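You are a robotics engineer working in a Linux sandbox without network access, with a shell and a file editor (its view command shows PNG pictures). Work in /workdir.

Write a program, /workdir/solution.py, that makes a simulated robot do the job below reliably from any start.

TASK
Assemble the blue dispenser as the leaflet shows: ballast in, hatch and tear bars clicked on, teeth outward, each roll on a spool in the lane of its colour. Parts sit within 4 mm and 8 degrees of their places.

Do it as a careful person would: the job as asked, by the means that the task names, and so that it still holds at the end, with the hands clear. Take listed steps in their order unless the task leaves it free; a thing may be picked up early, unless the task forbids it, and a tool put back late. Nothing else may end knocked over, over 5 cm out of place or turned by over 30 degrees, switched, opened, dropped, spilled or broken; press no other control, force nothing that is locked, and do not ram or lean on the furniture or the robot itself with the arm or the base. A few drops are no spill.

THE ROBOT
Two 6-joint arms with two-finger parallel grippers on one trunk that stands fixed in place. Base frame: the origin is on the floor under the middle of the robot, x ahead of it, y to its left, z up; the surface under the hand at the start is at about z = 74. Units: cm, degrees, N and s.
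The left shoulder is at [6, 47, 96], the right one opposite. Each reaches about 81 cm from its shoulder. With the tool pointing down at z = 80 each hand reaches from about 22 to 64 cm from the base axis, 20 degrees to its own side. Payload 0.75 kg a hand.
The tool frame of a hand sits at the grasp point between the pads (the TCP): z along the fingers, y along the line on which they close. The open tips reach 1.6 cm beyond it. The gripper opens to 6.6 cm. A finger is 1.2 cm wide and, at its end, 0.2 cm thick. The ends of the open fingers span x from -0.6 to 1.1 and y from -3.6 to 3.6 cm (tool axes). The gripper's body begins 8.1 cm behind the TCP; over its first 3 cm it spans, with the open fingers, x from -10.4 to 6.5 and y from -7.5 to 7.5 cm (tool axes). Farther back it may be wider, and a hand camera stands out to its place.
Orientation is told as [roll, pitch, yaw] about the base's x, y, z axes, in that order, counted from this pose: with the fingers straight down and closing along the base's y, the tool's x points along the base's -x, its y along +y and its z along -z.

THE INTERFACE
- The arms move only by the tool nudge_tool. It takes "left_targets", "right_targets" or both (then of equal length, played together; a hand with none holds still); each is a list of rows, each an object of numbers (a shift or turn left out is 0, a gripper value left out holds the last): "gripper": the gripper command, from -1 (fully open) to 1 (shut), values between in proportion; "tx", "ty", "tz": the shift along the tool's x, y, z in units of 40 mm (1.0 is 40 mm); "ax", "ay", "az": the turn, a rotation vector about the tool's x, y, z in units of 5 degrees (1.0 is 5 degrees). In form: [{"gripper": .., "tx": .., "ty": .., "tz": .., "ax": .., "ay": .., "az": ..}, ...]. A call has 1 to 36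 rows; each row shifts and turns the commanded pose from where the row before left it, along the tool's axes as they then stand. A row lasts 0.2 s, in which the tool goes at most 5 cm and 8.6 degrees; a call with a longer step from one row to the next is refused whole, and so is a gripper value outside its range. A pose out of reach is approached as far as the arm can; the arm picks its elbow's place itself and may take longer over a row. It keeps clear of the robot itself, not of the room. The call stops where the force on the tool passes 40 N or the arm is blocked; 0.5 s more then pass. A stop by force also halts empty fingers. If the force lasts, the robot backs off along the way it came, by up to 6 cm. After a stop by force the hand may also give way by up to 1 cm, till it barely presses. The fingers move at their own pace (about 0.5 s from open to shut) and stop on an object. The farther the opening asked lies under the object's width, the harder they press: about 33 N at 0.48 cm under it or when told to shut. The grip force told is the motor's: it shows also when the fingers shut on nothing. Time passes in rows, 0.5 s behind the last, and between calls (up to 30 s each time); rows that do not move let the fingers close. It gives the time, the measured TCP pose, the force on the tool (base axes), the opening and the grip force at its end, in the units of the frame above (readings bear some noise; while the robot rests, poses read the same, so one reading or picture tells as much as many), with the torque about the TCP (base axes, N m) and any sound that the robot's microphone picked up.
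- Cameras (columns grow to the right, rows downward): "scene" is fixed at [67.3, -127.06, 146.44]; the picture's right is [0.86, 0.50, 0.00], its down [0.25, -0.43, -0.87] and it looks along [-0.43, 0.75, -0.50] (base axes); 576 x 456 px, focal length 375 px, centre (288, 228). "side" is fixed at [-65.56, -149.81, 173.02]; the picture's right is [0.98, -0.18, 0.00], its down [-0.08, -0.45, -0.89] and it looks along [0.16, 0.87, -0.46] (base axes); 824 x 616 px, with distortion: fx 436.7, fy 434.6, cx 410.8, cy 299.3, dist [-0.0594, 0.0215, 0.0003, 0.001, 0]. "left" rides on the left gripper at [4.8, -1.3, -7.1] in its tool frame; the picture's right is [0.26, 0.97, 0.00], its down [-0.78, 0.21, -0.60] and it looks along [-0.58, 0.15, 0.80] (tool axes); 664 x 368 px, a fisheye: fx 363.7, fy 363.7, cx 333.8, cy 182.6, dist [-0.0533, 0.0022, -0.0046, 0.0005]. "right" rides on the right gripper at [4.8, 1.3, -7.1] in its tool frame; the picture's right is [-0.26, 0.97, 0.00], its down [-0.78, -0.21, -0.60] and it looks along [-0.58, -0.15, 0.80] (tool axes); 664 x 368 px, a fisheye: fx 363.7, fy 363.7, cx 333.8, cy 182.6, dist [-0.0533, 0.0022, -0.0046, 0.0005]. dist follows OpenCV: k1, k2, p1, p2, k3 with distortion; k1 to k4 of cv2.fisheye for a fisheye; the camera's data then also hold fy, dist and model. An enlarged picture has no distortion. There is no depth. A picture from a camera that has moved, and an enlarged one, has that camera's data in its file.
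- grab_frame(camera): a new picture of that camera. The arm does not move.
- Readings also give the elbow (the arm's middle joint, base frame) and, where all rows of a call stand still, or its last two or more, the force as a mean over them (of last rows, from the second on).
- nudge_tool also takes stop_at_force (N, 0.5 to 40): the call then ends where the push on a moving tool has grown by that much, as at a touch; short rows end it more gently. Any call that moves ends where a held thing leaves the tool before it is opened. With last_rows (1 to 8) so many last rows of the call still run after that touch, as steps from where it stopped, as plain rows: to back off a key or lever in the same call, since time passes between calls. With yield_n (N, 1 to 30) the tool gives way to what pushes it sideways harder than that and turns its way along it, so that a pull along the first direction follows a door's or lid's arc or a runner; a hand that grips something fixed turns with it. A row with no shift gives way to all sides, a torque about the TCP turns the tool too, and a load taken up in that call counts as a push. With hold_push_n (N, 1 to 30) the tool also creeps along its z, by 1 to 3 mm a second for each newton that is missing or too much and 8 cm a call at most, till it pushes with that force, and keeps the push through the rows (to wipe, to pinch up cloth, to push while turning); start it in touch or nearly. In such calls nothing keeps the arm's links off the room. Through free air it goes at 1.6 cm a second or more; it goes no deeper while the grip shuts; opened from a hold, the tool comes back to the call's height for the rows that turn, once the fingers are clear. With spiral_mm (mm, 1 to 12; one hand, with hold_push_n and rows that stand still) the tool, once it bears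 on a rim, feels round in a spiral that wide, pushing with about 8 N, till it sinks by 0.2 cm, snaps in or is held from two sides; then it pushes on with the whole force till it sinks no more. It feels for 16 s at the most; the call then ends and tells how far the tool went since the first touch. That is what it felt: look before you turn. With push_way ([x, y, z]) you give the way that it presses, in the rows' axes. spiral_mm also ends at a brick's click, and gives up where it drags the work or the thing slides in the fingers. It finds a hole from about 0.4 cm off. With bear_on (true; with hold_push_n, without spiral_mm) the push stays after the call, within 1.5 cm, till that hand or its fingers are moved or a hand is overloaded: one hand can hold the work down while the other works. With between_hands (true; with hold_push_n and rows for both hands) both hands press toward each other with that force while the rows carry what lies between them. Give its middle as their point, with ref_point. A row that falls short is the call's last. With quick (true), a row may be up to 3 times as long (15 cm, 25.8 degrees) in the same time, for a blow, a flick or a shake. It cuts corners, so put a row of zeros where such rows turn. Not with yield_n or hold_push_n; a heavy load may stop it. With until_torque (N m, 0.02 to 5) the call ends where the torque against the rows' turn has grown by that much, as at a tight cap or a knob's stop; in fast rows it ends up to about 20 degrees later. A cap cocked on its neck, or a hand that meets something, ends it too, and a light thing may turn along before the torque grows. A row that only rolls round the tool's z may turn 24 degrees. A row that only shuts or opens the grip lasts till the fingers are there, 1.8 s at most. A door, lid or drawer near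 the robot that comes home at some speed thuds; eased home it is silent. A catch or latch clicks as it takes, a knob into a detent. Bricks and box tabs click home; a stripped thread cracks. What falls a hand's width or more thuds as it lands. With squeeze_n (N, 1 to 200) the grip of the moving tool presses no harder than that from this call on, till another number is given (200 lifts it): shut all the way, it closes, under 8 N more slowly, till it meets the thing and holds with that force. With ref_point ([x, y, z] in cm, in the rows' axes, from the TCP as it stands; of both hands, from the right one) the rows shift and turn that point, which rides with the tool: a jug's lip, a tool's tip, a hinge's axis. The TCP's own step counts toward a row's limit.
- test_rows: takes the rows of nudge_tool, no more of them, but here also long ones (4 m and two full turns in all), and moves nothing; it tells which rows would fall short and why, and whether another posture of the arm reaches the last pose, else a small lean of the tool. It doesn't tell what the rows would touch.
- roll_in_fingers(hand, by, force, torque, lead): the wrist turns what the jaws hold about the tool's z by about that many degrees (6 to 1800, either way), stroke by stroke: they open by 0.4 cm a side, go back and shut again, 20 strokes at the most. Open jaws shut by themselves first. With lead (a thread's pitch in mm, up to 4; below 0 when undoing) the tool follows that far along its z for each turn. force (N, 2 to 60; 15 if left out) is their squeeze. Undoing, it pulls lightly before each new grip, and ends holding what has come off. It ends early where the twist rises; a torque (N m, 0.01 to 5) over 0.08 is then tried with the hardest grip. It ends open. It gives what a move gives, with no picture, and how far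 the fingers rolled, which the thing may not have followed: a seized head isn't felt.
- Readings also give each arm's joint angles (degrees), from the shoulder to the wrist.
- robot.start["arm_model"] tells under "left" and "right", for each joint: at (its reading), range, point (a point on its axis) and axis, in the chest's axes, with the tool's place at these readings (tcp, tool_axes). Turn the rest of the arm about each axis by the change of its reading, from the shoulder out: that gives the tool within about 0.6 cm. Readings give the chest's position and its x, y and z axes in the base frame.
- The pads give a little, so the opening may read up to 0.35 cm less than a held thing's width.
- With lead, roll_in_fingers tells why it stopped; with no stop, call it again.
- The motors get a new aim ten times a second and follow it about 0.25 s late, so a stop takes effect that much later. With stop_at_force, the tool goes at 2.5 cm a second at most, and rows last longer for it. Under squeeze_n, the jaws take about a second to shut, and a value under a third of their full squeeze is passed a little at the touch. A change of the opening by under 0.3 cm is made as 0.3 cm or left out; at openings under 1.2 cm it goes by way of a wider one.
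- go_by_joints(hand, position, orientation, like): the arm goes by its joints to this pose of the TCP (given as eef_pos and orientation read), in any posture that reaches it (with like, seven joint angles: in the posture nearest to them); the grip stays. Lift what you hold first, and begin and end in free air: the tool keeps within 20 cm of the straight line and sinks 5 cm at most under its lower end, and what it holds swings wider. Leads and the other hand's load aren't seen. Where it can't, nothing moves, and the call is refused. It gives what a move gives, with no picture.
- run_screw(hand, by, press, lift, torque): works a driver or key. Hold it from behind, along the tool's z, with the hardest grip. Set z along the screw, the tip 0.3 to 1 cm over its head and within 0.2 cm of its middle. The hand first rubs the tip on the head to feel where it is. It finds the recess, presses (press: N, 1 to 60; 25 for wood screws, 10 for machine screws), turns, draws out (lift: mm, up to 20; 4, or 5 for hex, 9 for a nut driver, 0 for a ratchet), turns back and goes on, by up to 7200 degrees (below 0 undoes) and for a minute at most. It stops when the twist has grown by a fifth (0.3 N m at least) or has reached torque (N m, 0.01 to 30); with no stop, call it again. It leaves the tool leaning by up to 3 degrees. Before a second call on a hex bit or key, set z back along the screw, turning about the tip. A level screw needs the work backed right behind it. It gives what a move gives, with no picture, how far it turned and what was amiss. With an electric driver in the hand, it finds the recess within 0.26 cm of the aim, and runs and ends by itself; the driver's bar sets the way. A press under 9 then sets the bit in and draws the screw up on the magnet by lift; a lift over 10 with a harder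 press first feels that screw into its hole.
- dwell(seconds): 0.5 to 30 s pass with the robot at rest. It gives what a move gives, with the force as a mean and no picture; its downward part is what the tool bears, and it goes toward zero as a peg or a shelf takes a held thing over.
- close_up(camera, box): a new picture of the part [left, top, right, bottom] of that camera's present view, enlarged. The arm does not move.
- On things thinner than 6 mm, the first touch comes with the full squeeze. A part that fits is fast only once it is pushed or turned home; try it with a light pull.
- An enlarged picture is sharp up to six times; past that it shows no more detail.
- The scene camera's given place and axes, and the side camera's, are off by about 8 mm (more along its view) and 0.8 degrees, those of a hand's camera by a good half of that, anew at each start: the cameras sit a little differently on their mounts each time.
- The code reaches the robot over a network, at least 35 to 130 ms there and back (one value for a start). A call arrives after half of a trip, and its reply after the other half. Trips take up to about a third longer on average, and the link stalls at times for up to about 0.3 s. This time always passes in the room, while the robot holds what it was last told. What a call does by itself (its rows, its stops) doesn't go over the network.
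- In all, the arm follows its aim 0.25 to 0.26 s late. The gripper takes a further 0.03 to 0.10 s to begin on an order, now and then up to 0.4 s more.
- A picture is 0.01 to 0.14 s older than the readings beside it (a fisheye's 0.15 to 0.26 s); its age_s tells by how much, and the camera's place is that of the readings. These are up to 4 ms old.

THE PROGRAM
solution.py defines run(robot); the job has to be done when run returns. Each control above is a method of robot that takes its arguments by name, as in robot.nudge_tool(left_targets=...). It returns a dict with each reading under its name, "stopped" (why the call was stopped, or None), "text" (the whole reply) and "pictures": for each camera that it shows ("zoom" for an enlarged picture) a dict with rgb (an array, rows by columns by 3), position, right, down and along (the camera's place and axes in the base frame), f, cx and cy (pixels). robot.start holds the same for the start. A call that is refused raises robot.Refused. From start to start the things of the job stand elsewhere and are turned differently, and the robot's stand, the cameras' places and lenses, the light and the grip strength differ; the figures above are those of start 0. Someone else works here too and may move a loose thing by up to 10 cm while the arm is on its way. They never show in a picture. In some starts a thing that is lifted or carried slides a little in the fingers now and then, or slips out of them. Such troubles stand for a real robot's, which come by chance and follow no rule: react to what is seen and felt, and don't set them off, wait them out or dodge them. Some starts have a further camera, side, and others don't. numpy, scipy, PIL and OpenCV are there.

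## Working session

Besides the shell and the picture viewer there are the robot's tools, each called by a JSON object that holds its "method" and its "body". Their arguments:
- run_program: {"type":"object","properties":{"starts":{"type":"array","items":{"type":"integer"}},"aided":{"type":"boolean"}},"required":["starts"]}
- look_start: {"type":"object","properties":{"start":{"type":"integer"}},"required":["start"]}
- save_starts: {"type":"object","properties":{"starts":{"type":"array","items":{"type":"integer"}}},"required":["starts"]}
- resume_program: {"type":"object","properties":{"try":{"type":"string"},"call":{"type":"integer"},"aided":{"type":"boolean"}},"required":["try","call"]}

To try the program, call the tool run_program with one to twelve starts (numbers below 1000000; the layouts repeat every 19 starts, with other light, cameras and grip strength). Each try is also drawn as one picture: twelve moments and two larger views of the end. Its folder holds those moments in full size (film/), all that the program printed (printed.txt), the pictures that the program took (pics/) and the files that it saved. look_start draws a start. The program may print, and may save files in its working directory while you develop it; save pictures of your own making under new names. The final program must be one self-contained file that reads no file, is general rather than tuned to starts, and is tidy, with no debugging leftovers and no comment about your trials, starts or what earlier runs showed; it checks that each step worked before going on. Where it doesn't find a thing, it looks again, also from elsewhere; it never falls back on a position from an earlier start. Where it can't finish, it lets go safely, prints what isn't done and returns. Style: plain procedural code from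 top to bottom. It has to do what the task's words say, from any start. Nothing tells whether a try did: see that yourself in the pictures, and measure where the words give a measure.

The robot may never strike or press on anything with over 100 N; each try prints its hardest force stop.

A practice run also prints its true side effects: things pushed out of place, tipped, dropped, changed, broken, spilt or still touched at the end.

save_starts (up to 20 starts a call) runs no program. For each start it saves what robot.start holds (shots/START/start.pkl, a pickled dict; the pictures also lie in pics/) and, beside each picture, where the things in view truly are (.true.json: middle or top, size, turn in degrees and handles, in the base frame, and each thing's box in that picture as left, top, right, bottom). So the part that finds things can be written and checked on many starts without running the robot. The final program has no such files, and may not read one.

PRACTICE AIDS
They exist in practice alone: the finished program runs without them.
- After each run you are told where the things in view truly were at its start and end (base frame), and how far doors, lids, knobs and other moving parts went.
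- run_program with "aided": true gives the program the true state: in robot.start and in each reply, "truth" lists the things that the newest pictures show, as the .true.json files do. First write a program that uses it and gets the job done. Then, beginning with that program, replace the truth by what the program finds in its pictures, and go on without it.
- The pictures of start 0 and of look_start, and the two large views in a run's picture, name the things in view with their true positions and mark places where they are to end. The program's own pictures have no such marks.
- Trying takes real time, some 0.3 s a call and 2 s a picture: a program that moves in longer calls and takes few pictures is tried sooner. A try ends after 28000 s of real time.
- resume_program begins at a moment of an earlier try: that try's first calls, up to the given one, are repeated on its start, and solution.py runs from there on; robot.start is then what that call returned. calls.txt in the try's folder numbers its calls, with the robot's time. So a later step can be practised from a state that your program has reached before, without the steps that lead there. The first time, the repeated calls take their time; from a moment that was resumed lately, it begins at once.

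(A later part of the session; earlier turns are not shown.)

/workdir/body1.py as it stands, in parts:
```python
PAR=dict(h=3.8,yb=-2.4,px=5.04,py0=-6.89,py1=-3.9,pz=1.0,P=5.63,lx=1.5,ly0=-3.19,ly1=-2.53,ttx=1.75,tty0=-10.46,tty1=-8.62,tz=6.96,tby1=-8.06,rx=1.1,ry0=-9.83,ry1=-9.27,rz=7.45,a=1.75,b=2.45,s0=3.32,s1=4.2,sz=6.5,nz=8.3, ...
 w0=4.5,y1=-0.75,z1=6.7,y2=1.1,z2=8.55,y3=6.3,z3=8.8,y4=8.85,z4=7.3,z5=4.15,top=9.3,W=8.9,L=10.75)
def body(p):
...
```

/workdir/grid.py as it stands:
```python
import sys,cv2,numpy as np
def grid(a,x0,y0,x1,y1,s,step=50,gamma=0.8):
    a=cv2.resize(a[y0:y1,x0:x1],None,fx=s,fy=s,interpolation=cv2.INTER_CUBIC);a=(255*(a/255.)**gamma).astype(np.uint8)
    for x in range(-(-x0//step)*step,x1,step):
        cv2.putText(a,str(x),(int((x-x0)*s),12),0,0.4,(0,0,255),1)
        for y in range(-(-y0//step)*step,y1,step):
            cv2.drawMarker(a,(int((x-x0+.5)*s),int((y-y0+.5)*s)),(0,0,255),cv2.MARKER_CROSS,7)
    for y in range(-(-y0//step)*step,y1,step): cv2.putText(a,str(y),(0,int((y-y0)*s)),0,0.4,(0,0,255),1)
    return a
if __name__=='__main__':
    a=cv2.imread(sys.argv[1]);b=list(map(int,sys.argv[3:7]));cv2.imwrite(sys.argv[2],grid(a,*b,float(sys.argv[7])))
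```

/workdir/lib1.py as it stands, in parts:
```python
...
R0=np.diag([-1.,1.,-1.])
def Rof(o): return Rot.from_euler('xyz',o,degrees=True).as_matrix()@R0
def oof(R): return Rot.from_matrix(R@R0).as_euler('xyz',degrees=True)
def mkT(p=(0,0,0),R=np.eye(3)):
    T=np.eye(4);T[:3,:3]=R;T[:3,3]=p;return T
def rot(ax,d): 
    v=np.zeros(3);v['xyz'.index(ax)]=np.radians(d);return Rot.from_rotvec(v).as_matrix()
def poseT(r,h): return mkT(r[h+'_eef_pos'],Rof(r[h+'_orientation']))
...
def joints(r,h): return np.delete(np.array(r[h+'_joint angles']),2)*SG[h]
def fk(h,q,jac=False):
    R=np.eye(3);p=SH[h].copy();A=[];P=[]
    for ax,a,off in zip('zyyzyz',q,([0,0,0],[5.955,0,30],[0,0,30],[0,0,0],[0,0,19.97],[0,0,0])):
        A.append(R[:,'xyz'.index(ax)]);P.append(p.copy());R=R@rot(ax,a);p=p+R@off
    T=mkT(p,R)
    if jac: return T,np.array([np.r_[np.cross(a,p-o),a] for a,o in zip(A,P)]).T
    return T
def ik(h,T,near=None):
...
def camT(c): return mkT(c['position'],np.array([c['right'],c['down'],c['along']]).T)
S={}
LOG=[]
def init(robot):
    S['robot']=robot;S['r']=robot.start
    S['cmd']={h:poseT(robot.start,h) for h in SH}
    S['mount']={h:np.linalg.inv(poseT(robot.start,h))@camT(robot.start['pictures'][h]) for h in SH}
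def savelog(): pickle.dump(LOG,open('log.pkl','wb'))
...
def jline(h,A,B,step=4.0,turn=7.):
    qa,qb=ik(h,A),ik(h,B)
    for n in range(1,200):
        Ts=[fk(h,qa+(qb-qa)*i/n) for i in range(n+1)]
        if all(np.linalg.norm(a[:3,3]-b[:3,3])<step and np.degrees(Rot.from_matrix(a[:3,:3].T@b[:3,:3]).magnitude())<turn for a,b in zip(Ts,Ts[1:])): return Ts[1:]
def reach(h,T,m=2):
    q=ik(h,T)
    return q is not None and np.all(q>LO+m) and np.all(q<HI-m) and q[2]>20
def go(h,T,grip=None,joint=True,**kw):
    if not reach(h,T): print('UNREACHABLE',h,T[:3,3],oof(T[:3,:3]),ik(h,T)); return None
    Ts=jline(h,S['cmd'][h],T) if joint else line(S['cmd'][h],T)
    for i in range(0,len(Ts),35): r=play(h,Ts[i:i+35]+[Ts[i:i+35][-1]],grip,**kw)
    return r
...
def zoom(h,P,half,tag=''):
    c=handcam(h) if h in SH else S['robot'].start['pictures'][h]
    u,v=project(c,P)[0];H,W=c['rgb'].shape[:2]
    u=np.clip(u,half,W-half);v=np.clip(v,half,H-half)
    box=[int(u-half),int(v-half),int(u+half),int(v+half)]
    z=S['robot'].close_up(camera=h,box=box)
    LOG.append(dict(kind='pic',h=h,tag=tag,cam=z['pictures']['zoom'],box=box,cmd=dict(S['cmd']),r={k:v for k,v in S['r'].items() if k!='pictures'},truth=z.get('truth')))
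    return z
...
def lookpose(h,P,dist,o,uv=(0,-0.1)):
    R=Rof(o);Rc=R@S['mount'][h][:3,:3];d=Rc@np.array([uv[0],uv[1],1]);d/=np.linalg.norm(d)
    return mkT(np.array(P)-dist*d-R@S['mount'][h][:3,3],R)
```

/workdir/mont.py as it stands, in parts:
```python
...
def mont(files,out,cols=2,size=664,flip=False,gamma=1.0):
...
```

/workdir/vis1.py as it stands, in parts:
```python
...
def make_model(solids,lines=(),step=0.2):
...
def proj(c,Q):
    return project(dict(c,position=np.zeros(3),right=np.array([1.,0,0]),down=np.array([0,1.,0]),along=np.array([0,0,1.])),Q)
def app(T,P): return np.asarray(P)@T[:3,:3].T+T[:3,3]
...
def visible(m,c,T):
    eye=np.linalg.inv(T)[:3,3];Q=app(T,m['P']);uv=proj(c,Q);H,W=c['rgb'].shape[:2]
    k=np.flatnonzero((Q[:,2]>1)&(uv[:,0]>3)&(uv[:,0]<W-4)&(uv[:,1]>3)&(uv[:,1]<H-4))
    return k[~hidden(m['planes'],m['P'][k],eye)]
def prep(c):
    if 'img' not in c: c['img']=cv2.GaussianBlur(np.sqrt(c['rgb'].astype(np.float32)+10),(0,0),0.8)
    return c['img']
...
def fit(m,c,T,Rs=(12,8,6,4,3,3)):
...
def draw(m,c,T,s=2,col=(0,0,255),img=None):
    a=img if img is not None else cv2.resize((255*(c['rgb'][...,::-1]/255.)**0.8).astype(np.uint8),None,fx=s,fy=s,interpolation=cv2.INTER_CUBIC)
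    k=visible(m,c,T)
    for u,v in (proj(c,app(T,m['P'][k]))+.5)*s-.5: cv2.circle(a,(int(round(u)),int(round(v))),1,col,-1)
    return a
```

```bash
cd /workdir; cat >> vis1.py <<'E'
def coarse(m,c,T,R=40):
    img=prep(c);gx=cv2.Sobel(img,cv2.CV_32F,1,0)/4;gy=cv2.Sobel(img,cv2.CV_32F,0,1)/4
    maps=[]
    for a in np.arange(8)*np.pi/8:
        al=np.linalg.norm(gx*np.cos(a)+gy*np.sin(a),axis=2);ac=np.linalg.norm(-gx*np.sin(a)+gy*np.cos(a),axis=2)
        maps.append(cv2.GaussianBlur(np.clip(al-1.5*ac,0,.5).astype(np.float32),(0,0),2.))
    maps=np.pad(np.array(maps),((0,0),(R,R),(R,R)))
    k=visible(m,c,T);k=k[::max(1,len(k)//600)];uv=proj(c,app(T,m['P'][k]));t=proj(c,app(T,m['P'][k]+.01*m['D'][k]))-uv
    b=np.round((np.arctan2(t[:,0],-t[:,1])%np.pi)/(np.pi/8)).astype(int)%8
    sc=sum(maps[bb,v:v+2*R+1,u:u+2*R+1] for bb,(u,v) in zip(b,uv.round().astype(int)))
    dv,du=np.array(np.unravel_index(sc.argmax(),sc.shape))-R
    z=app(T,m['P'][k])[:,2].mean()
    return mkT([du*z/c['f'],dv*z/c['f'],0])@T
E
cat >> body1.py <<'E'
PAR.update({'h': 3.79, 'yb': -2.37, 'px': 5.03, 'py0': -6.88, 'py1': -3.84, 'pz': 1.02, 'P': 5.61, 'lx': 1.51, 'ly0': -3.19, 'ly1': -2.45, 'ttx': 1.79, 'tty0': -10.46, 'tty1': -8.58, 'tz': 6.99, 'tby1': -7.99, 'rx': 1.07, 'ry0': -9.8, 'ry1': -9.25, 'rz': 7.55, 'a': 1.75, 'b': 2.45, 's0': 3.3, 's1': 4.23, 'sz': 6.52, 'nz': 8.1, 'm0': 2.67, 'm1': 4.85, 'fx': 1.63, 'fz0': 0.95, 'fz1': 2.8, 'w0': 4.55, 'y1': -0.7, 'z1': 6.71, 'y2': 1.13, 'z2': 8.55, 'y3': 6.38, 'z3': 8.88, 'y4': 8.94, 'z4': 7.36, 'z5': 4.02, 'top': 9.13, 'W': 8.9, 'L': 10.75})
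E
cat > an1.py <<'E'
exec(open('lib1.py').read());exec(open('vis1.py').read());exec(open('body1.py').read())
L_=pickle.load(open('runs/007_start9/log.pkl','rb'))
E=[];TAU=[];prev=None
for e in L_:
    if e['kind']=='move' and 'tag' in e:
        h=e['h'];r=e['r'];q=joints(r,h);qc=ik(h,e['cmd']);T,J=fk(h,q,True)
        tau=J.T@np.r_[np.array(r[h+'_contact_force'])/100,r[h+'_ft_torque']]
        E.append(qc-q);TAU.append(tau);j,a=e['tag']
        if j!=prev: print();print(h,j,q,end=' : ')
        prev=j;print('%.2f'%(qc-q)[j],end=' ')
print()
E=np.array(E);TAU=np.array(TAU)
for b in range(3):
  for j in range(6):
    s=slice(96*b,96*b+96);A=np.c_[E[s,j],np.ones(96)];k=np.linalg.lstsq(A,TAU[s,j],rcond=None)[0];print(j,k.round(3).tolist(),np.std(A@k-TAU[s,j]).round(3))
m=make_model(*body(PAR));TB=mkT([42.9,-.1,74],rot('z',-83))
for e in L_:
    if e['kind']=='pic' and 'finger' not in e['tag']:
        c=e['cam'];T=fit(m,c,coarse(m,c,np.linalg.inv(camT(c))@TB))[0]
        Tc=TB@np.linalg.inv(T);Tr=poseT(e['r'],e['h']);Tt=Tc@np.linalg.inv(camT(c))@Tr
        print(e['tag'],Tt[:3,3]-Tr[:3,3],Rot.from_matrix(Tt[:3,:3]@Tr[:3,:3].T).as_rotvec(degrees=True),(np.linalg.inv(Tr)@camT(c))[:3,3])
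E
python3 an1.py
```

```text
right 0 [52.9 36.  61.6  0.1 81.9 -7.1] : 0.19 0.07 0.24 0.02 -0.06 -0.13 -0.11 -0.08 -0.16 -0.13 -0.11 -0.18 0.17 0.22 0.17 -0.08 
right 1 [52.8 36.4 62.   0.1 81.6 -7.4] : 0.94 0.69 0.64 0.59 -0.16 -0.91 -1.66 -1.81 -1.96 -1.71 -1.86 -1.81 -0.31 0.69 0.59 -0.91 
right 2 [52.7 37.5 62.1  0.  81.7 -7.4] : 0.56 0.81 0.56 0.81 0.06 -0.29 0.16 -0.09 -0.24 -0.09 -0.34 0.11 0.61 0.61 0.61 0.21 
right 3 [52.7 37.5 61.7  0.4 82.  -7.4] : 0.10 0.10 0.20 0.20 0.10 -0.00 -0.30 0.10 -0.40 -0.00 -0.10 -0.50 0.50 0.30 0.20 0.10 
right 4 [52.7 37.5 61.7 -0.1 82.1 -7.3] : 0.02 0.35 0.17 0.50 -0.13 -0.65 -0.58 -0.80 -0.63 -0.25 -0.58 -0.40 -0.05 -0.00 0.65 -0.40 
right 5 [52.7 37.5 61.8 -0.2 81.7 -7. ] : 0.22 0.42 0.12 0.32 -0.18 -0.28 -0.28 -0.28 -0.28 -0.08 -0.18 -0.18 0.62 0.32 0.22 -0.08 
right 0 [ 70.   25.   94.1 -26.1  48.5  64.8] : 0.11 0.09 0.06 0.04 -0.24 -0.31 -0.19 -0.26 -0.24 -0.21 -0.19 -0.16 0.09 0.14 0.09 -0.26 
right 1 [ 69.9  25.   94.1 -26.1  48.4  64.8] : -0.60 0.15 0.70 0.65 -0.10 -0.85 -1.50 -1.65 -1.60 -1.45 -1.60 -1.55 -0.05 0.75 0.65 -0.85 
right 2 [ 69.7  24.5  94.3 -25.9  48.4  64.6] : 0.65 0.30 0.45 0.60 -0.15 -0.00 -0.25 -0.10 -0.05 -0.10 0.15 -0.20 0.70 0.70 0.90 -0.20 
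right 3 [ 69.8  24.5  94.2 -25.3  48.6  64.8] : 0.22 0.32 0.52 0.42 0.22 0.02 0.02 0.12 0.02 0.02 0.02 0.12 0.62 0.52 0.42 0.02 
right 4 [ 69.6  24.5  94.  -25.6  48.6  64.3] : 0.35 0.47 0.10 -0.08 -0.70 -0.43 -0.85 -0.58 -0.60 -0.53 -0.55 -0.68 -0.13 -0.08 -0.13 -0.98 
right 5 [ 69.7  24.5  94.  -25.8  48.8  64.6] : 0.49 0.09 -0.01 -0.41 -0.41 -0.41 -0.11 -0.11 -0.11 -0.21 -0.21 -0.21 -0.11 0.09 -0.21 -0.31 
left 0 [-52.7  37.1  61.2   0.3  82.    7.1] : 0.17 0.15 0.22 0.20 -0.18 -0.15 -0.23 -0.20 -0.18 -0.15 -0.23 -0.20 0.15 0.20 0.15 -0.20 
left 1 [-52.7  37.5  60.9   0.3  81.9   7.2] : 0.40 0.25 0.50 0.35 -0.40 -1.15 -1.90 -2.05 -2.10 -2.35 -2.20 -2.05 -0.55 0.35 0.45 -1.05 
left 2 [-52.9  38.2  61.5   0.3  82.    7.2] : 0.47 0.72 0.87 0.72 0.17 0.02 0.17 -0.08 -0.13 -0.08 0.27 -0.38 0.62 0.52 0.32 0.12 
left 3 [-52.9  38.2  61.1   0.5  82.1   7.2] : -0.00 -0.20 -0.30 0.20 -0.30 -0.60 -0.40 -0.40 -0.30 -0.20 -0.70 -0.60 -0.00 -0.30 -0.00 -0.50 
left 4 [-52.9  38.2  61.1   0.5  82.2   7.2] : 0.05 -0.13 0.10 -0.28 -0.70 -0.63 -0.55 -0.28 -0.80 -0.83 -0.45 -0.08 0.17 0.22 0.17 -0.78 
left 5 [-52.9  38.2  60.9   0.2  82.1   7.4] : 0.20 0.10 0.10 0.10 -0.10 -0.60 -0.10 -0.40 -0.10 -0.40 -0.70 -0.40 -0.00 0.10 -0.00 -0.00 
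0 [-0.812, 0.078] 0.283
1 [-0.568, 0.101] 1.231
2 [-5.886, 0.771] 2.034
3 [-0.254, 0.008] 0.118
4 [-1.17, -0.711] 1.647
5 [-0.059, 0.005] 0.025
0 [-1.327, 0.162] 0.393
1 [-1.182, 0.181] 0.83
2 [-5.04, 0.991] 1.576
3 [-0.53, 0.272] 0.185
4 [-1.695, -0.888] 0.902
5 [0.013, 0.009] 0.041
0 [-1.424, 0.022] 0.301
1 [-0.666, -0.025] 1.211
2 [-5.519, 1.729] 1.998
3 [-0.483, -0.096] 0.12
4 [-2.054, -0.736] 1.436
5 [-0.048, 0.011] 0.024
0 1 [0.59 0.11 0.06] [ 0.49 -1.15 -0.83] [ 4.72  1.33 -7.09]
0 -1 [0.25 0.26 0.07] [ 0.15 -1.84 -1.65] [ 4.74  1.29 -7.1 ]
1 1 [0.32 0.28 0.07] [ 0.09 -1.42 -1.82] [ 4.74  1.27 -7.07]
1 -1 [ 0.05  0.38 -0.1 ] [ 0.86 -2.16 -2.81] [ 4.75  1.29 -7.06]
2 1 [ 0.33  0.29 -0.07] [ 0.52 -1.49 -1.99] [ 4.73  1.3  -7.09]
2 -1 [ 0.22  0.32 -0.05] [ 0.54 -1.68 -1.76] [ 4.73  1.31 -7.11]
3 1 [ 0.21  0.22 -0.17] [ 0.64 -1.88 -2.06] [ 4.73  1.33 -7.1 ]
3 -1 [0.33 0.17 0.12] [ 0.56 -1.68 -1.66] [ 4.76  1.28 -7.11]
4 1 [0.44 0.26 0.2 ] [-0.08 -1.29 -1.71] [ 4.76  1.31 -7.09]
4 -1 [0.29 0.12 0.14] [ 0.59 -1.57 -1.63] [ 4.76  1.32 -7.09]
5 1 [0.29 0.26 0.11] [ 0.34 -1.66 -2.03] [ 4.75  1.3  -7.08]
5 -1 [0.31 0.09 0.06] [ 0.62 -1.8  -1.72] [ 4.76  1.33 -7.1 ]
0 1 [0.03 0.22 0.44] [ 0.32 -0.72 -0.3 ] [ 4.75  1.3  -7.08]
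0 -1 [0.14 0.32 0.52] [ 0.61 -0.53 -0.35] [ 4.75  1.27 -7.09]
1 1 [-0.    0.08 -0.03] [ 0.4  -0.66 -0.31] [ 4.76  1.28 -7.13]
1 -1 [0.07 0.38 0.56] [-0.15 -0.51 -0.16] [ 4.77  1.31 -7.08]
2 1 [0.33 0.42 0.49] [ 0.02 -0.17 -0.45] [ 4.77  1.27 -7.07]
2 -1 [0.04 0.41 0.52] [-0.31 -0.27 -0.28] [ 4.75  1.33 -7.1 ]
3 1 [0.22 0.35 0.52] [ 0.16 -0.39 -0.42] [ 4.76  1.29 -7.03]
3 -1 [ 0.14  0.16 -0.1 ] [ 0.23 -0.17 -0.13] [ 4.75  1.29 -7.11]
4 1 [0.26 0.23 0.56] [ 0.85 -0.13 -0.25] [ 4.73  1.29 -7.12]
4 -1 [ 0.02  0.12 -0.12] [ 0.38 -0.09 -0.19] [ 4.77  1.3  -7.08]
5 1 [0.08 0.34 0.43] [ 0.25 -0.82 -0.4 ] [ 4.73  1.28 -7.06]
5 -1 [ 0.15  0.04 -0.1 ] [ 0.47 -0.04 -0.13] [ 4.77  1.31 -7.09]
```

```bash
cd /workdir; cat > an2.py <<'E'
exec(open('lib1.py').read());exec(open('vis1.py').read());exec(open('body1.py').read())
from mont import mont
L_=pickle.load(open('runs/007_start9/log.pkl','rb'))
E=[];W=[];Js=[]
for e in L_:
    if e['kind']=='move' and 'tag' in e:
        h=e['h'];r=e['r'];q=ik(h,poseT(r,h));qc=ik(h,e['cmd']);T,J=fk(h,q,True)
        E.append(qc-q);W.append(np.r_[r[h+'_contact_force'],r[h+'_ft_torque']]);Js.append(J)
E=np.array(E);W=np.array(W)
for b in range(3):
    s=slice(96*b,96*b+96);A=np.c_[E[s],np.ones(96)];k=np.linalg.lstsq(A,W[s],rcond=None)[0];print(k.T,np.std(A@k-W[s],axis=0))
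    J=Js[96*b].copy();J[:3]/=100
    print('tau');print(J.T@k.T)
for j in range(6): print(E[16*j:16*j+16,j])
m=make_model(*body(PAR));TB=mkT([42.9,-.1,74],rot('z',-83));ims=[]
for e in L_:
    if e['kind']=='pic' and 'finger' not in e['tag']:
        c=e['cam'];T=np.linalg.inv(camT(c))@TB
        T=fit(m,c,coarse(m,c,T),(16,16,12,12,8,8,6,6,4,4,3,3,3))
        q=np.mean(T[4]*(np.abs(T[5])<1));T=T[0]
        Tc=TB@np.linalg.inv(T);Tr=poseT(e['r'],e['h']);Tt=Tc@np.linalg.inv(camT(c))@Tr
        print(e['tag'],Tt[:3,3]-Tr[:3,3],Rot.from_matrix(Tt[:3,:3]@Tr[:3,:3].T).as_rotvec(degrees=True),round(q,2))
        ims.append(draw(m,c,T,1))
mont([ims[0],ims[3],ims[12],ims[13]],'v/a.png')
E
python3 an2.py
```

```text
[[ 5.95 -3.8   9.69  3.82  9.92  6.33 -1.07]
 [ 3.51 -5.01 13.7   2.81 13.56  7.26 -1.21]
 [ 1.99  2.12  4.68  1.53  2.7   2.34 -0.02]
 [-0.05 -0.04  0.18 -0.2   0.43 -0.17  0.01]
 [ 0.03 -0.   -0.16  0.04 -0.31  0.23 -0.05]
 [ 0.13 -0.   -0.01  0.06  0.01  0.06  0.  ]] [3.5  4.6  1.72 0.18 0.17 0.02]
tau
[[-1.25  0.01  0.25 -0.65  0.13 -0.3   0.07]
 [-1.19 -0.88 -3.23 -0.76 -2.48 -1.26  0.03]
 [-2.07  0.9  -5.66 -1.36 -5.36 -2.72  0.36]
 [-0.54 -0.02  0.09 -0.36  0.06 -0.06 -0.01]
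 [-1.22  1.28 -3.6  -0.72 -3.89 -1.65  0.28]
 [-0.13  0.    0.01 -0.06 -0.01 -0.06 -0.  ]]
[[ 3.64 -2.58  4.89  4.21  3.5   0.54 -2.8 ]
 [ 1.78 -6.16 12.42 11.5   7.19  2.62 -7.15]
 [ 0.4   3.44  2.76  2.26 -0.1   0.73 -1.04]
 [-0.34 -0.02  0.26 -0.48  0.61 -0.34  0.23]
 [-0.02 -0.03 -0.07  0.01  0.02  0.05  0.  ]
 [-0.05  0.01  0.11 -0.16  0.2  -0.16  0.07]] [1.13 3.08 1.04 0.19 0.07 0.09]
tau
[[-1.24 -0.28  0.82  0.64  0.32  0.2  -0.34]
 [-0.12 -1.15 -2.7  -1.65 -1.16 -0.24  0.92]
 [-0.77  1.12 -5.49 -4.26 -3.14 -0.76  2.62]
 [-0.59  0.02 -0.66 -0.58 -0.26 -0.06  0.36]
 [-0.07  1.15 -2.87 -1.87 -2.09 -0.17  1.23]
 [-0.1  -0.02 -0.01 -0.04  0.06  0.02  0.02]]
[[ -8.12  -5.1   12.25   5.06  10.24  -1.56  -2.47]
 [  5.36   6.59 -16.51  -8.78 -13.35   2.1    2.7 ]
 [ -2.5    1.5    6.08   2.08   2.66  -1.11   0.2 ]
 [ -0.26   0.02   0.05   0.16  -0.38  -0.15  -0.06]
 [ -0.23  -0.    -0.09   0.28  -0.36   0.05  -0.04]
 [  0.06   0.     0.01   0.05   0.     0.06   0.  ]] [3.17 4.18 1.56 0.18 0.15 0.02]
tau
[[-1.62 -0.03 -0.14 -0.64  0.02  0.08 -0.17]
 [ 1.33 -0.45 -4.01 -1.19 -2.58  0.59 -0.03]
 [ 2.62  1.59 -6.81 -2.76 -5.39  0.87  0.76]
 [-0.62 -0.    0.06 -0.39  0.07 -0.13 -0.07]
 [ 1.48  1.68 -4.12 -1.71 -3.88  0.43  0.66]
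 [-0.06 -0.   -0.01 -0.05 -0.01 -0.06 -0.  ]]
[ 0.15  0.08  0.23  0.06 -0.09 -0.14 -0.17 -0.08 -0.13 -0.1  -0.14 -0.15  0.17  0.25  0.16 -0.06]
[ 0.94  0.73  0.62  0.61 -0.16 -0.88 -1.64 -1.75 -1.97 -1.68 -1.81 -1.78 -0.26  0.79  0.61 -0.94]
[ 0.55  0.75  0.57  0.69 -0.05 -0.4   0.13 -0.02 -0.27 -0.08 -0.21 -0.01  0.54  0.62  0.71  0.13]
[ 0.04  0.13  0.11  0.2   0.1  -0.01 -0.31  0.12 -0.38 -0.07 -0.18 -0.46  0.44  0.32  0.2   0.  ]
[ 0.07  0.39  0.27  0.53 -0.06 -0.59 -0.53 -0.78 -0.62 -0.3  -0.5  -0.36  0.06  0.07  0.71 -0.46]
[ 0.22  0.4   0.1   0.29 -0.17 -0.28 -0.39 -0.41 -0.27 -0.1  -0.17 -0.29  0.61  0.26  0.09 -0.19]
0 1 [-0.01  0.58 -0.23] [ 0.78 -2.21 -3.83] 0.72
0 -1 [-0.03  0.59 -0.21] [ 0.69 -2.17 -3.81] 0.75
1 1 [-0.03  0.59 -0.26] [ 0.67 -2.26 -3.77] 0.7
1 -1 [-0.02  0.63 -0.18] [ 0.76 -2.09 -3.84] 0.78
2 1 [-0.01  0.58 -0.28] [ 0.68 -2.35 -3.75] 0.65
2 -1 [-0.01  0.61 -0.19] [ 0.76 -2.04 -3.84] 0.78
3 1 [-0.01  0.58 -0.26] [ 0.55 -2.16 -3.9 ] 0.71
3 -1 [-0.    0.62 -0.22] [ 0.78 -2.25 -3.74] 0.72
4 1 [-0.    0.6  -0.26] [ 0.66 -2.33 -3.79] 0.69
4 -1 [ 0.    0.6  -0.19] [ 0.76 -2.05 -3.8 ] 0.75
5 1 [-0.02  0.6  -0.22] [ 0.7  -2.21 -3.79] 0.71
5 -1 [ 0.01  0.6  -0.24] [ 0.7  -2.22 -3.79] 0.71
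0 1 [-0.16  0.4   0.37] [-0.05 -1.17 -0.77] 0.22
0 -1 [0.33 0.59 0.63] [ 1.69  0.83 -1.55] 0.32
1 1 [ 0.17 -0.05 -0.34] [ 1.84 -1.02 -0.37] 0.22
1 -1 [-0.    0.46  0.93] [ 0.3   0.75 -0.81] 0.23
2 1 [0.34 0.46 0.66] [ 1.63  0.67 -1.07] 0.25
2 -1 [-0.16  0.44  0.43] [-0.21 -1.   -0.44] 0.21
3 1 [0.33 0.43 0.71] [ 1.57  0.91 -1.18] 0.27
3 -1 [ 0.21  0.06 -0.26] [ 0.92 -0.49 -0.12] 0.22
4 1 [0.34 0.58 0.65] [ 1.64  0.73 -1.64] 0.3
4 -1 [ 0.03  0.14 -0.13] [ 0.69  0.08 -0.41] 0.21
5 1 [0.06 0.57 0.15] [ 0.17 -1.5  -0.85] 0.21
5 -1 [ 0.19 -0.01 -0.21] [ 0.82 -0.22 -0.12] 0.22
```

View /workdir/v/a.png

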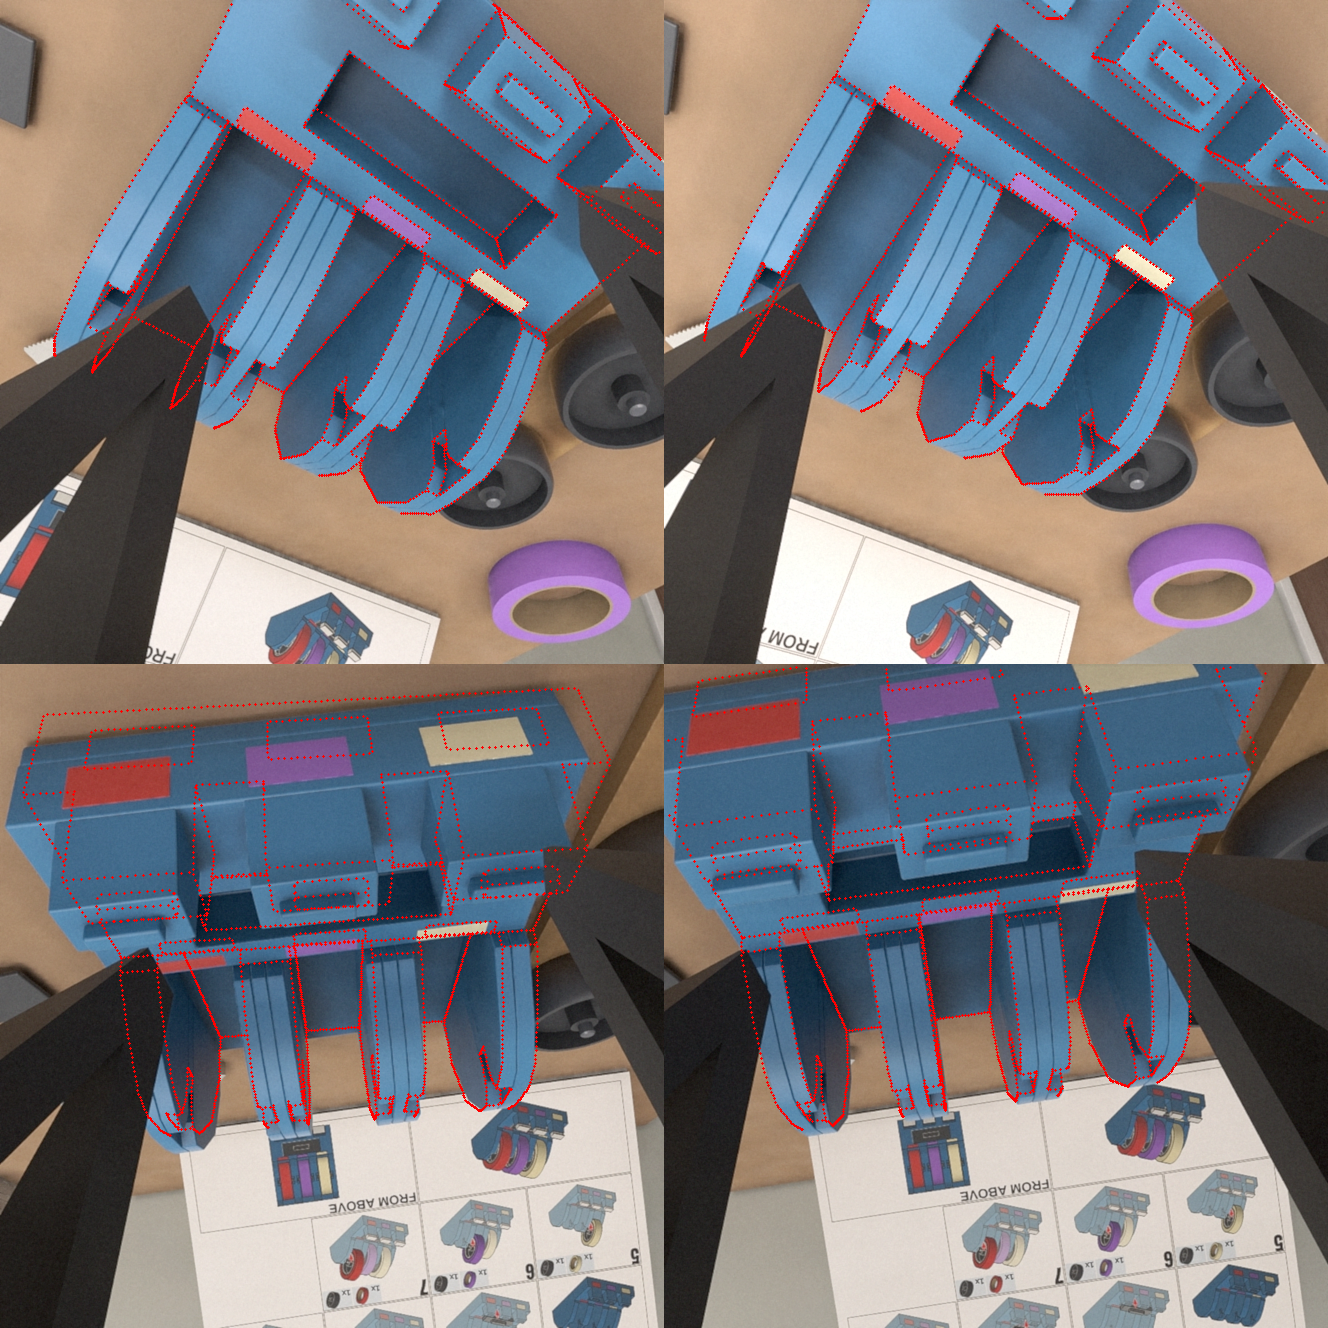

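```bash
cd /workdir; python3 - <<'E'
exec(open('lib1.py').read())
from mont import mont
from grid import grid
L_=[e for e in pickle.load(open('runs/007_start9/log.pkl','rb')) if e['kind']=='pic' and 'finger' in e['tag']]
for e in L_: print(e['h'],e['tag'],e['r'][e['h']+'_opening'],e['cam']['f'],e['cam']['cx'],e['cam']['cy'])
mont([grid(e['cam']['rgb'][...,::-1],0,0,664,664,1,100,0.5) for e in L_[:4]],'v/a.png')
E
```

```text
right finger 6.6 6.6 516.4 333.7 328.6
right finger 4.0 4.0 516.4 333.7 328.6
right finger 2.0 2.0 516.4 333.7 328.6
right finger 2.0 2.0 1645.9 335.9 488.9
right finger 0.0 0.0 516.4 333.7 328.6
left finger 6.6 6.6 516.1 336.0 328.6
left finger 4.0 4.0 516.1 336.0 328.6
left finger 2.0 2.0 516.1 336.0 328.6
left finger 2.0 2.0 1644.0 340.6 498.6
left finger 0.0 0.0 516.1 336.0 328.6
```

View /workdir/v/a.png

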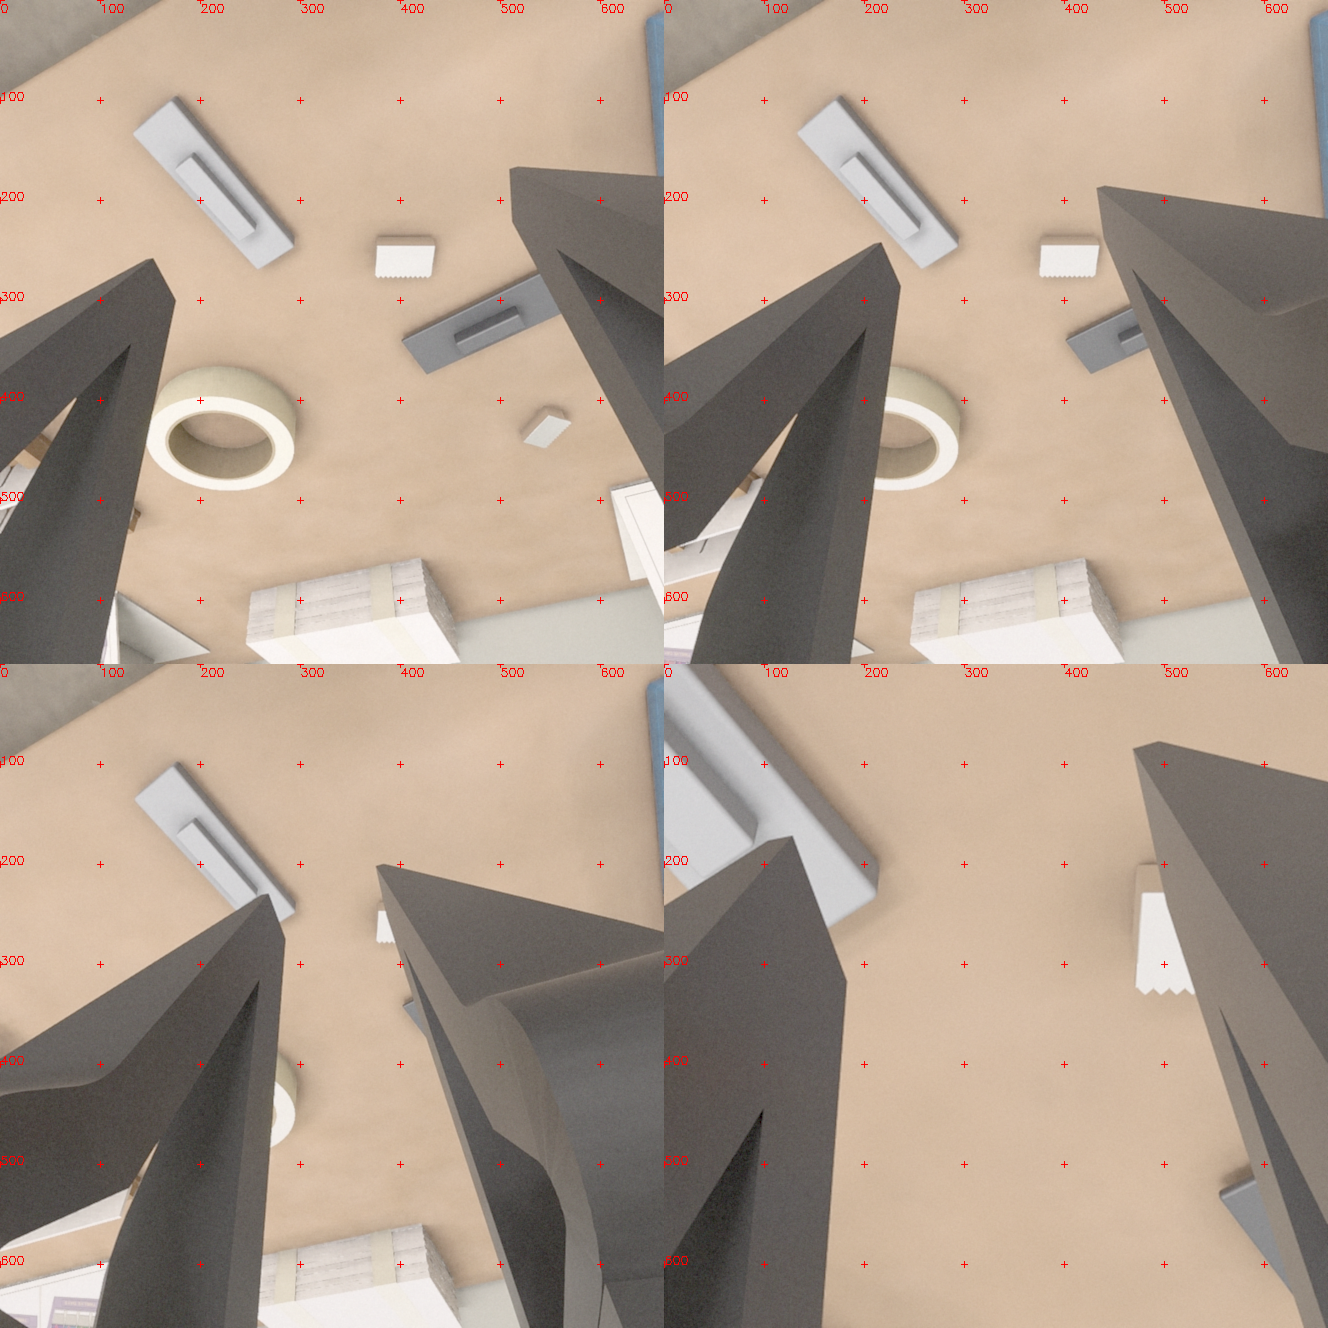

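```bash
cd /workdir; python3 - <<'E'
from mont import mont
mont([f'shots/{s}/pics/000_right.png' for s in range(19)],'v/a.png',4,400)
mont([f'shots/{s}/pics/000_scene.png' for s in range(19)],'v/b.png',5,320)
E
```

```text
(no output)
```

View /workdir/v/a.png

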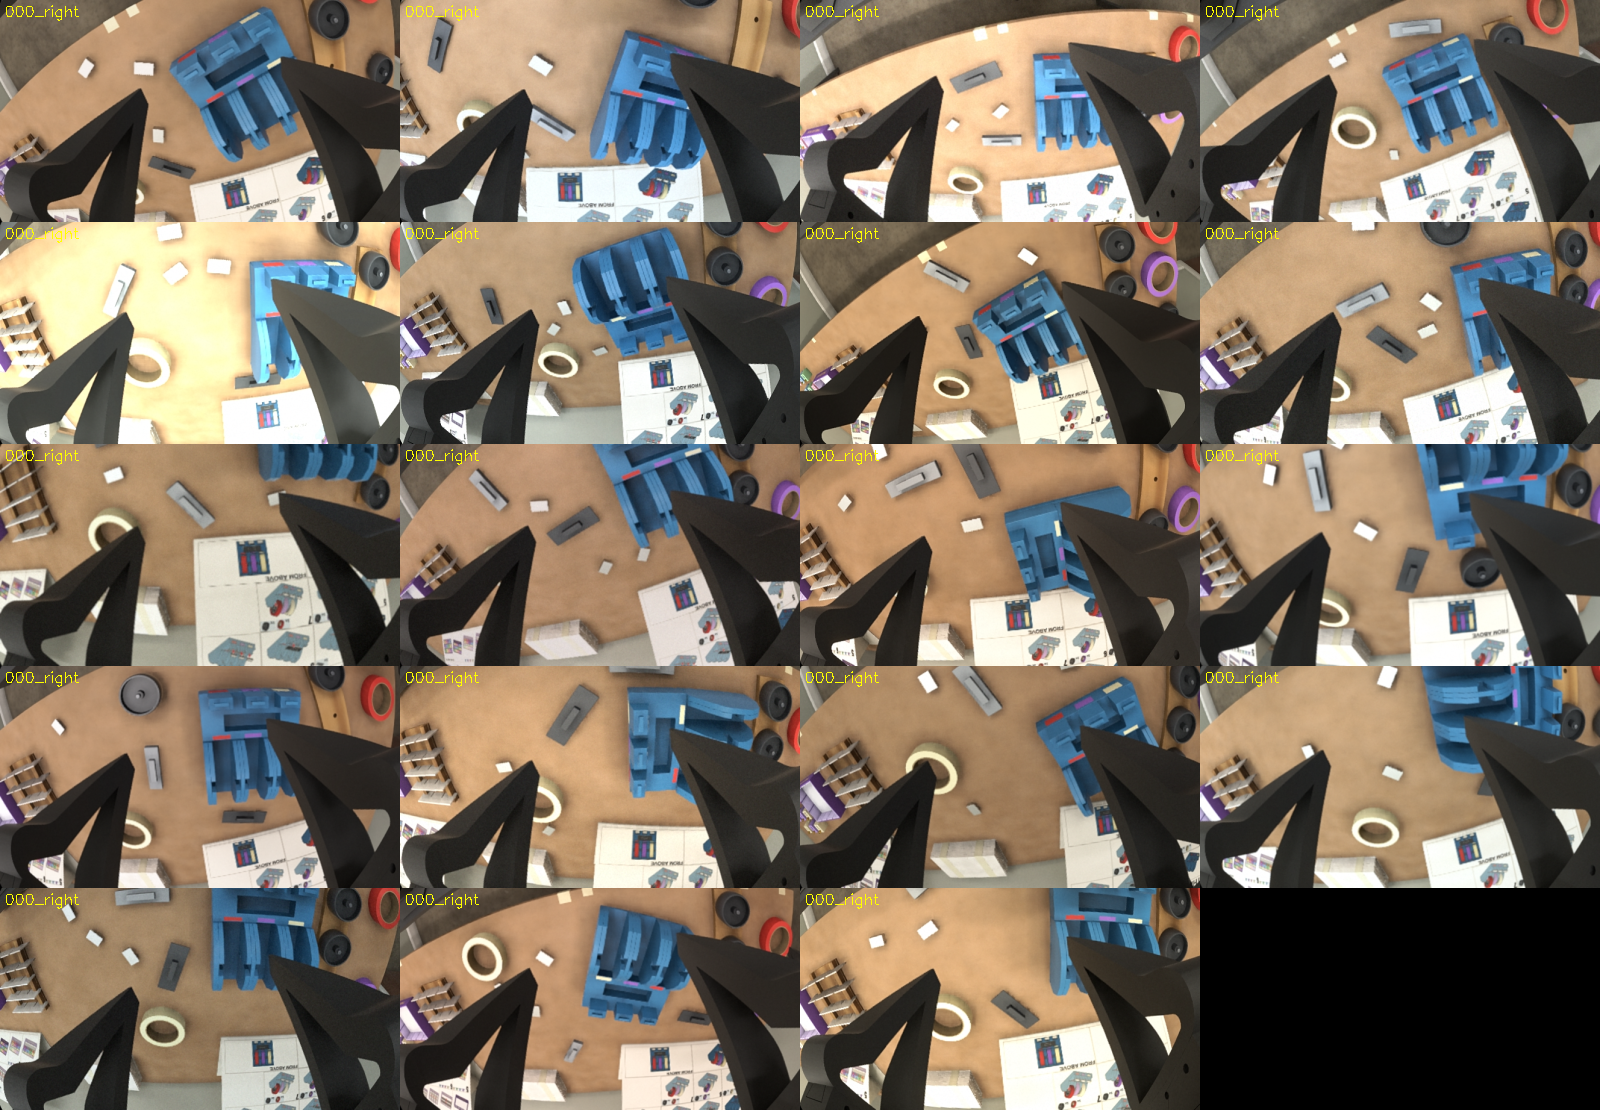

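View /workdir/v/b.png

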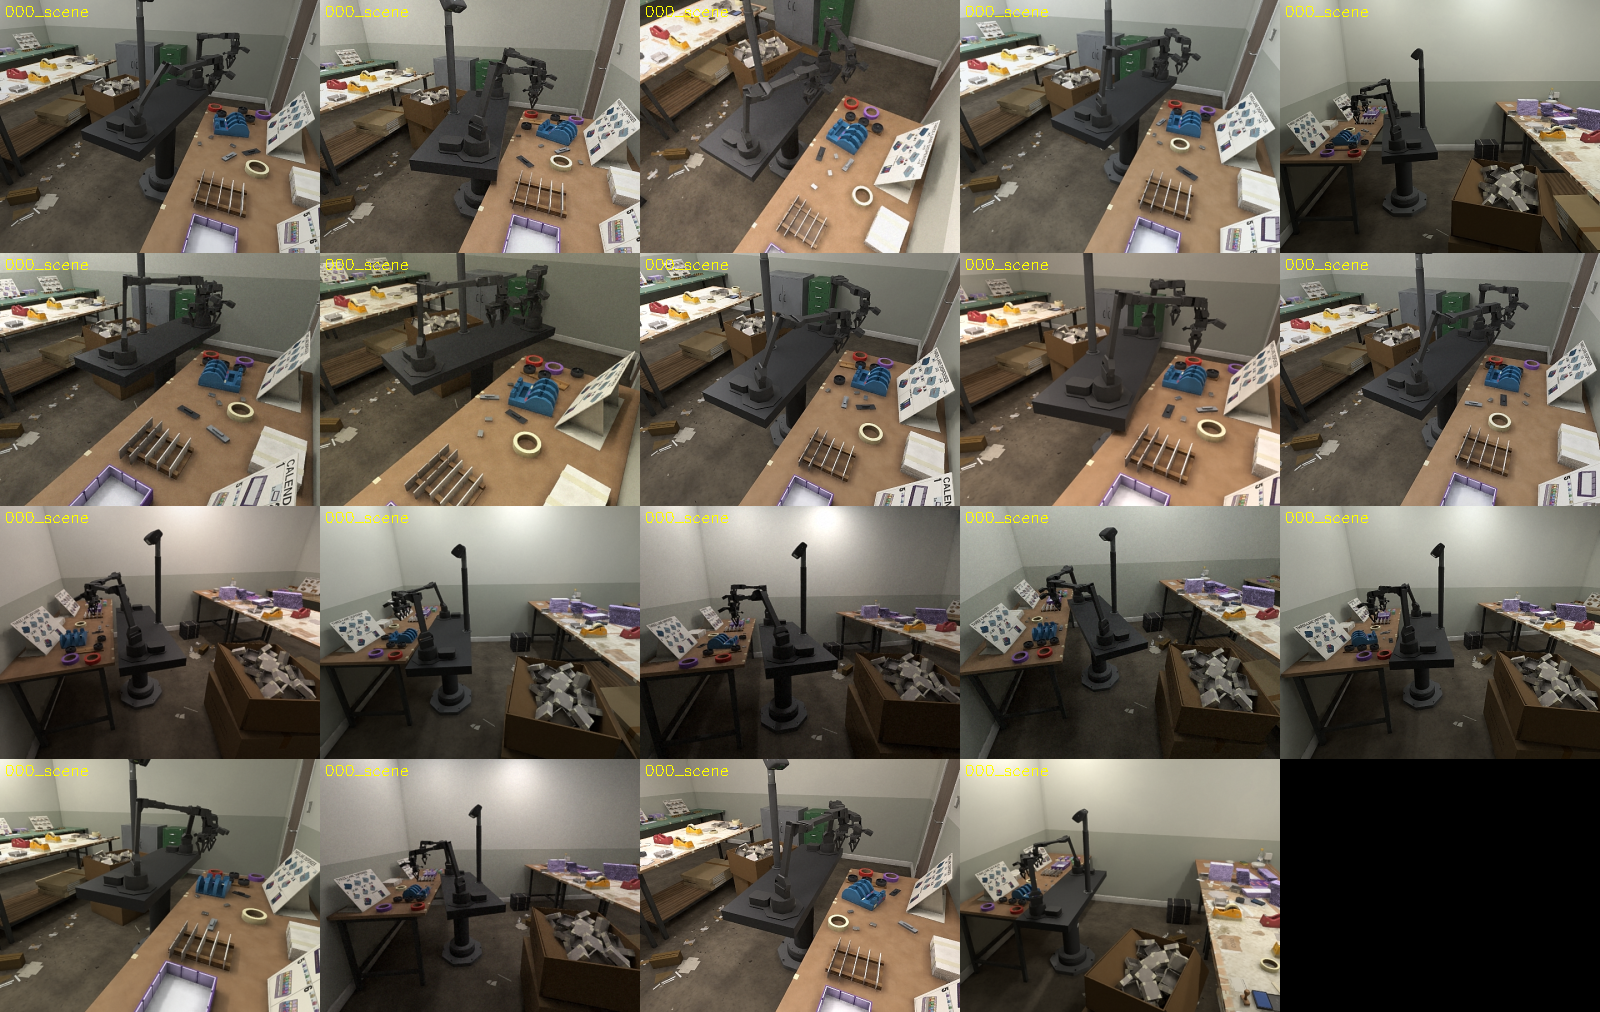

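```bash
cd /workdir; cat lib1.py > solution.py; cat >> solution.py <<'E'
def run(robot):
    init(robot)
    B=[t for t in robot.start['truth'] if 'body' in t['name']][0]
    P=np.array(B['centre']);LOG.append(dict(kind='truth',things=robot.start['truth']))
    rng=np.random.default_rng(1)
    for h,o in (('right','left'),('left','right')):
        sg=1 if h=='right' else -1
        go(o,mkT([30,35*sg,100],Rof([0,0,0])))
        c=[]
        while len(c)<14:
            yaw=rng.uniform(-90,190);ta=rng.uniform(-180,180);tilt=rng.uniform(0,50)
            R=rot('z',ta)@rot('y',tilt)@rot('z',-ta)@rot('z',yaw*sg)
            T=lookpose(h,P,rng.uniform(23,34),oof(R@R0))
            if not reach(h,T,6): continue
            q=ik(h,T);pts=np.array([[0,0,2,1],[-11,0,-9,1],[0,8,-8,1],[0,-8,-8,1],[7,0,-8,1]])@T.T
            if pts[:,2].min()<88 or pts[:,0].min()<24 or pts[:,0].max()>60 or q[4]<15 or abs(q[3])>100: continue
            c.append((q[5],T))
        for _,T in sorted(c,key=lambda a:a[0]):
            cur=S['cmd'][h]
            if min(t[2,3] for t in jline(h,cur,T))<87: continue
            r=go(h,T)
            if r['stopped']: print(r['stopped'])
            zoom(h,P,170,'body')
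        go(h,mkT([35,-25*sg,98],Rof([0,0,0])))
    if abs(P[0]-42.9)<.2:
        go('left',mkT([32,16,92],rot('z',-90)@rot('y',-53)@R0))
        for yaw in (0,90,135):
            go('right',mkT([34,-14,86],Rof([0,0,yaw])),grip=6.6 if yaw else 3)
            zoom('left',[34,-14,95],150,'gripper')
    savelog()
E
```

```text
(no output)
```

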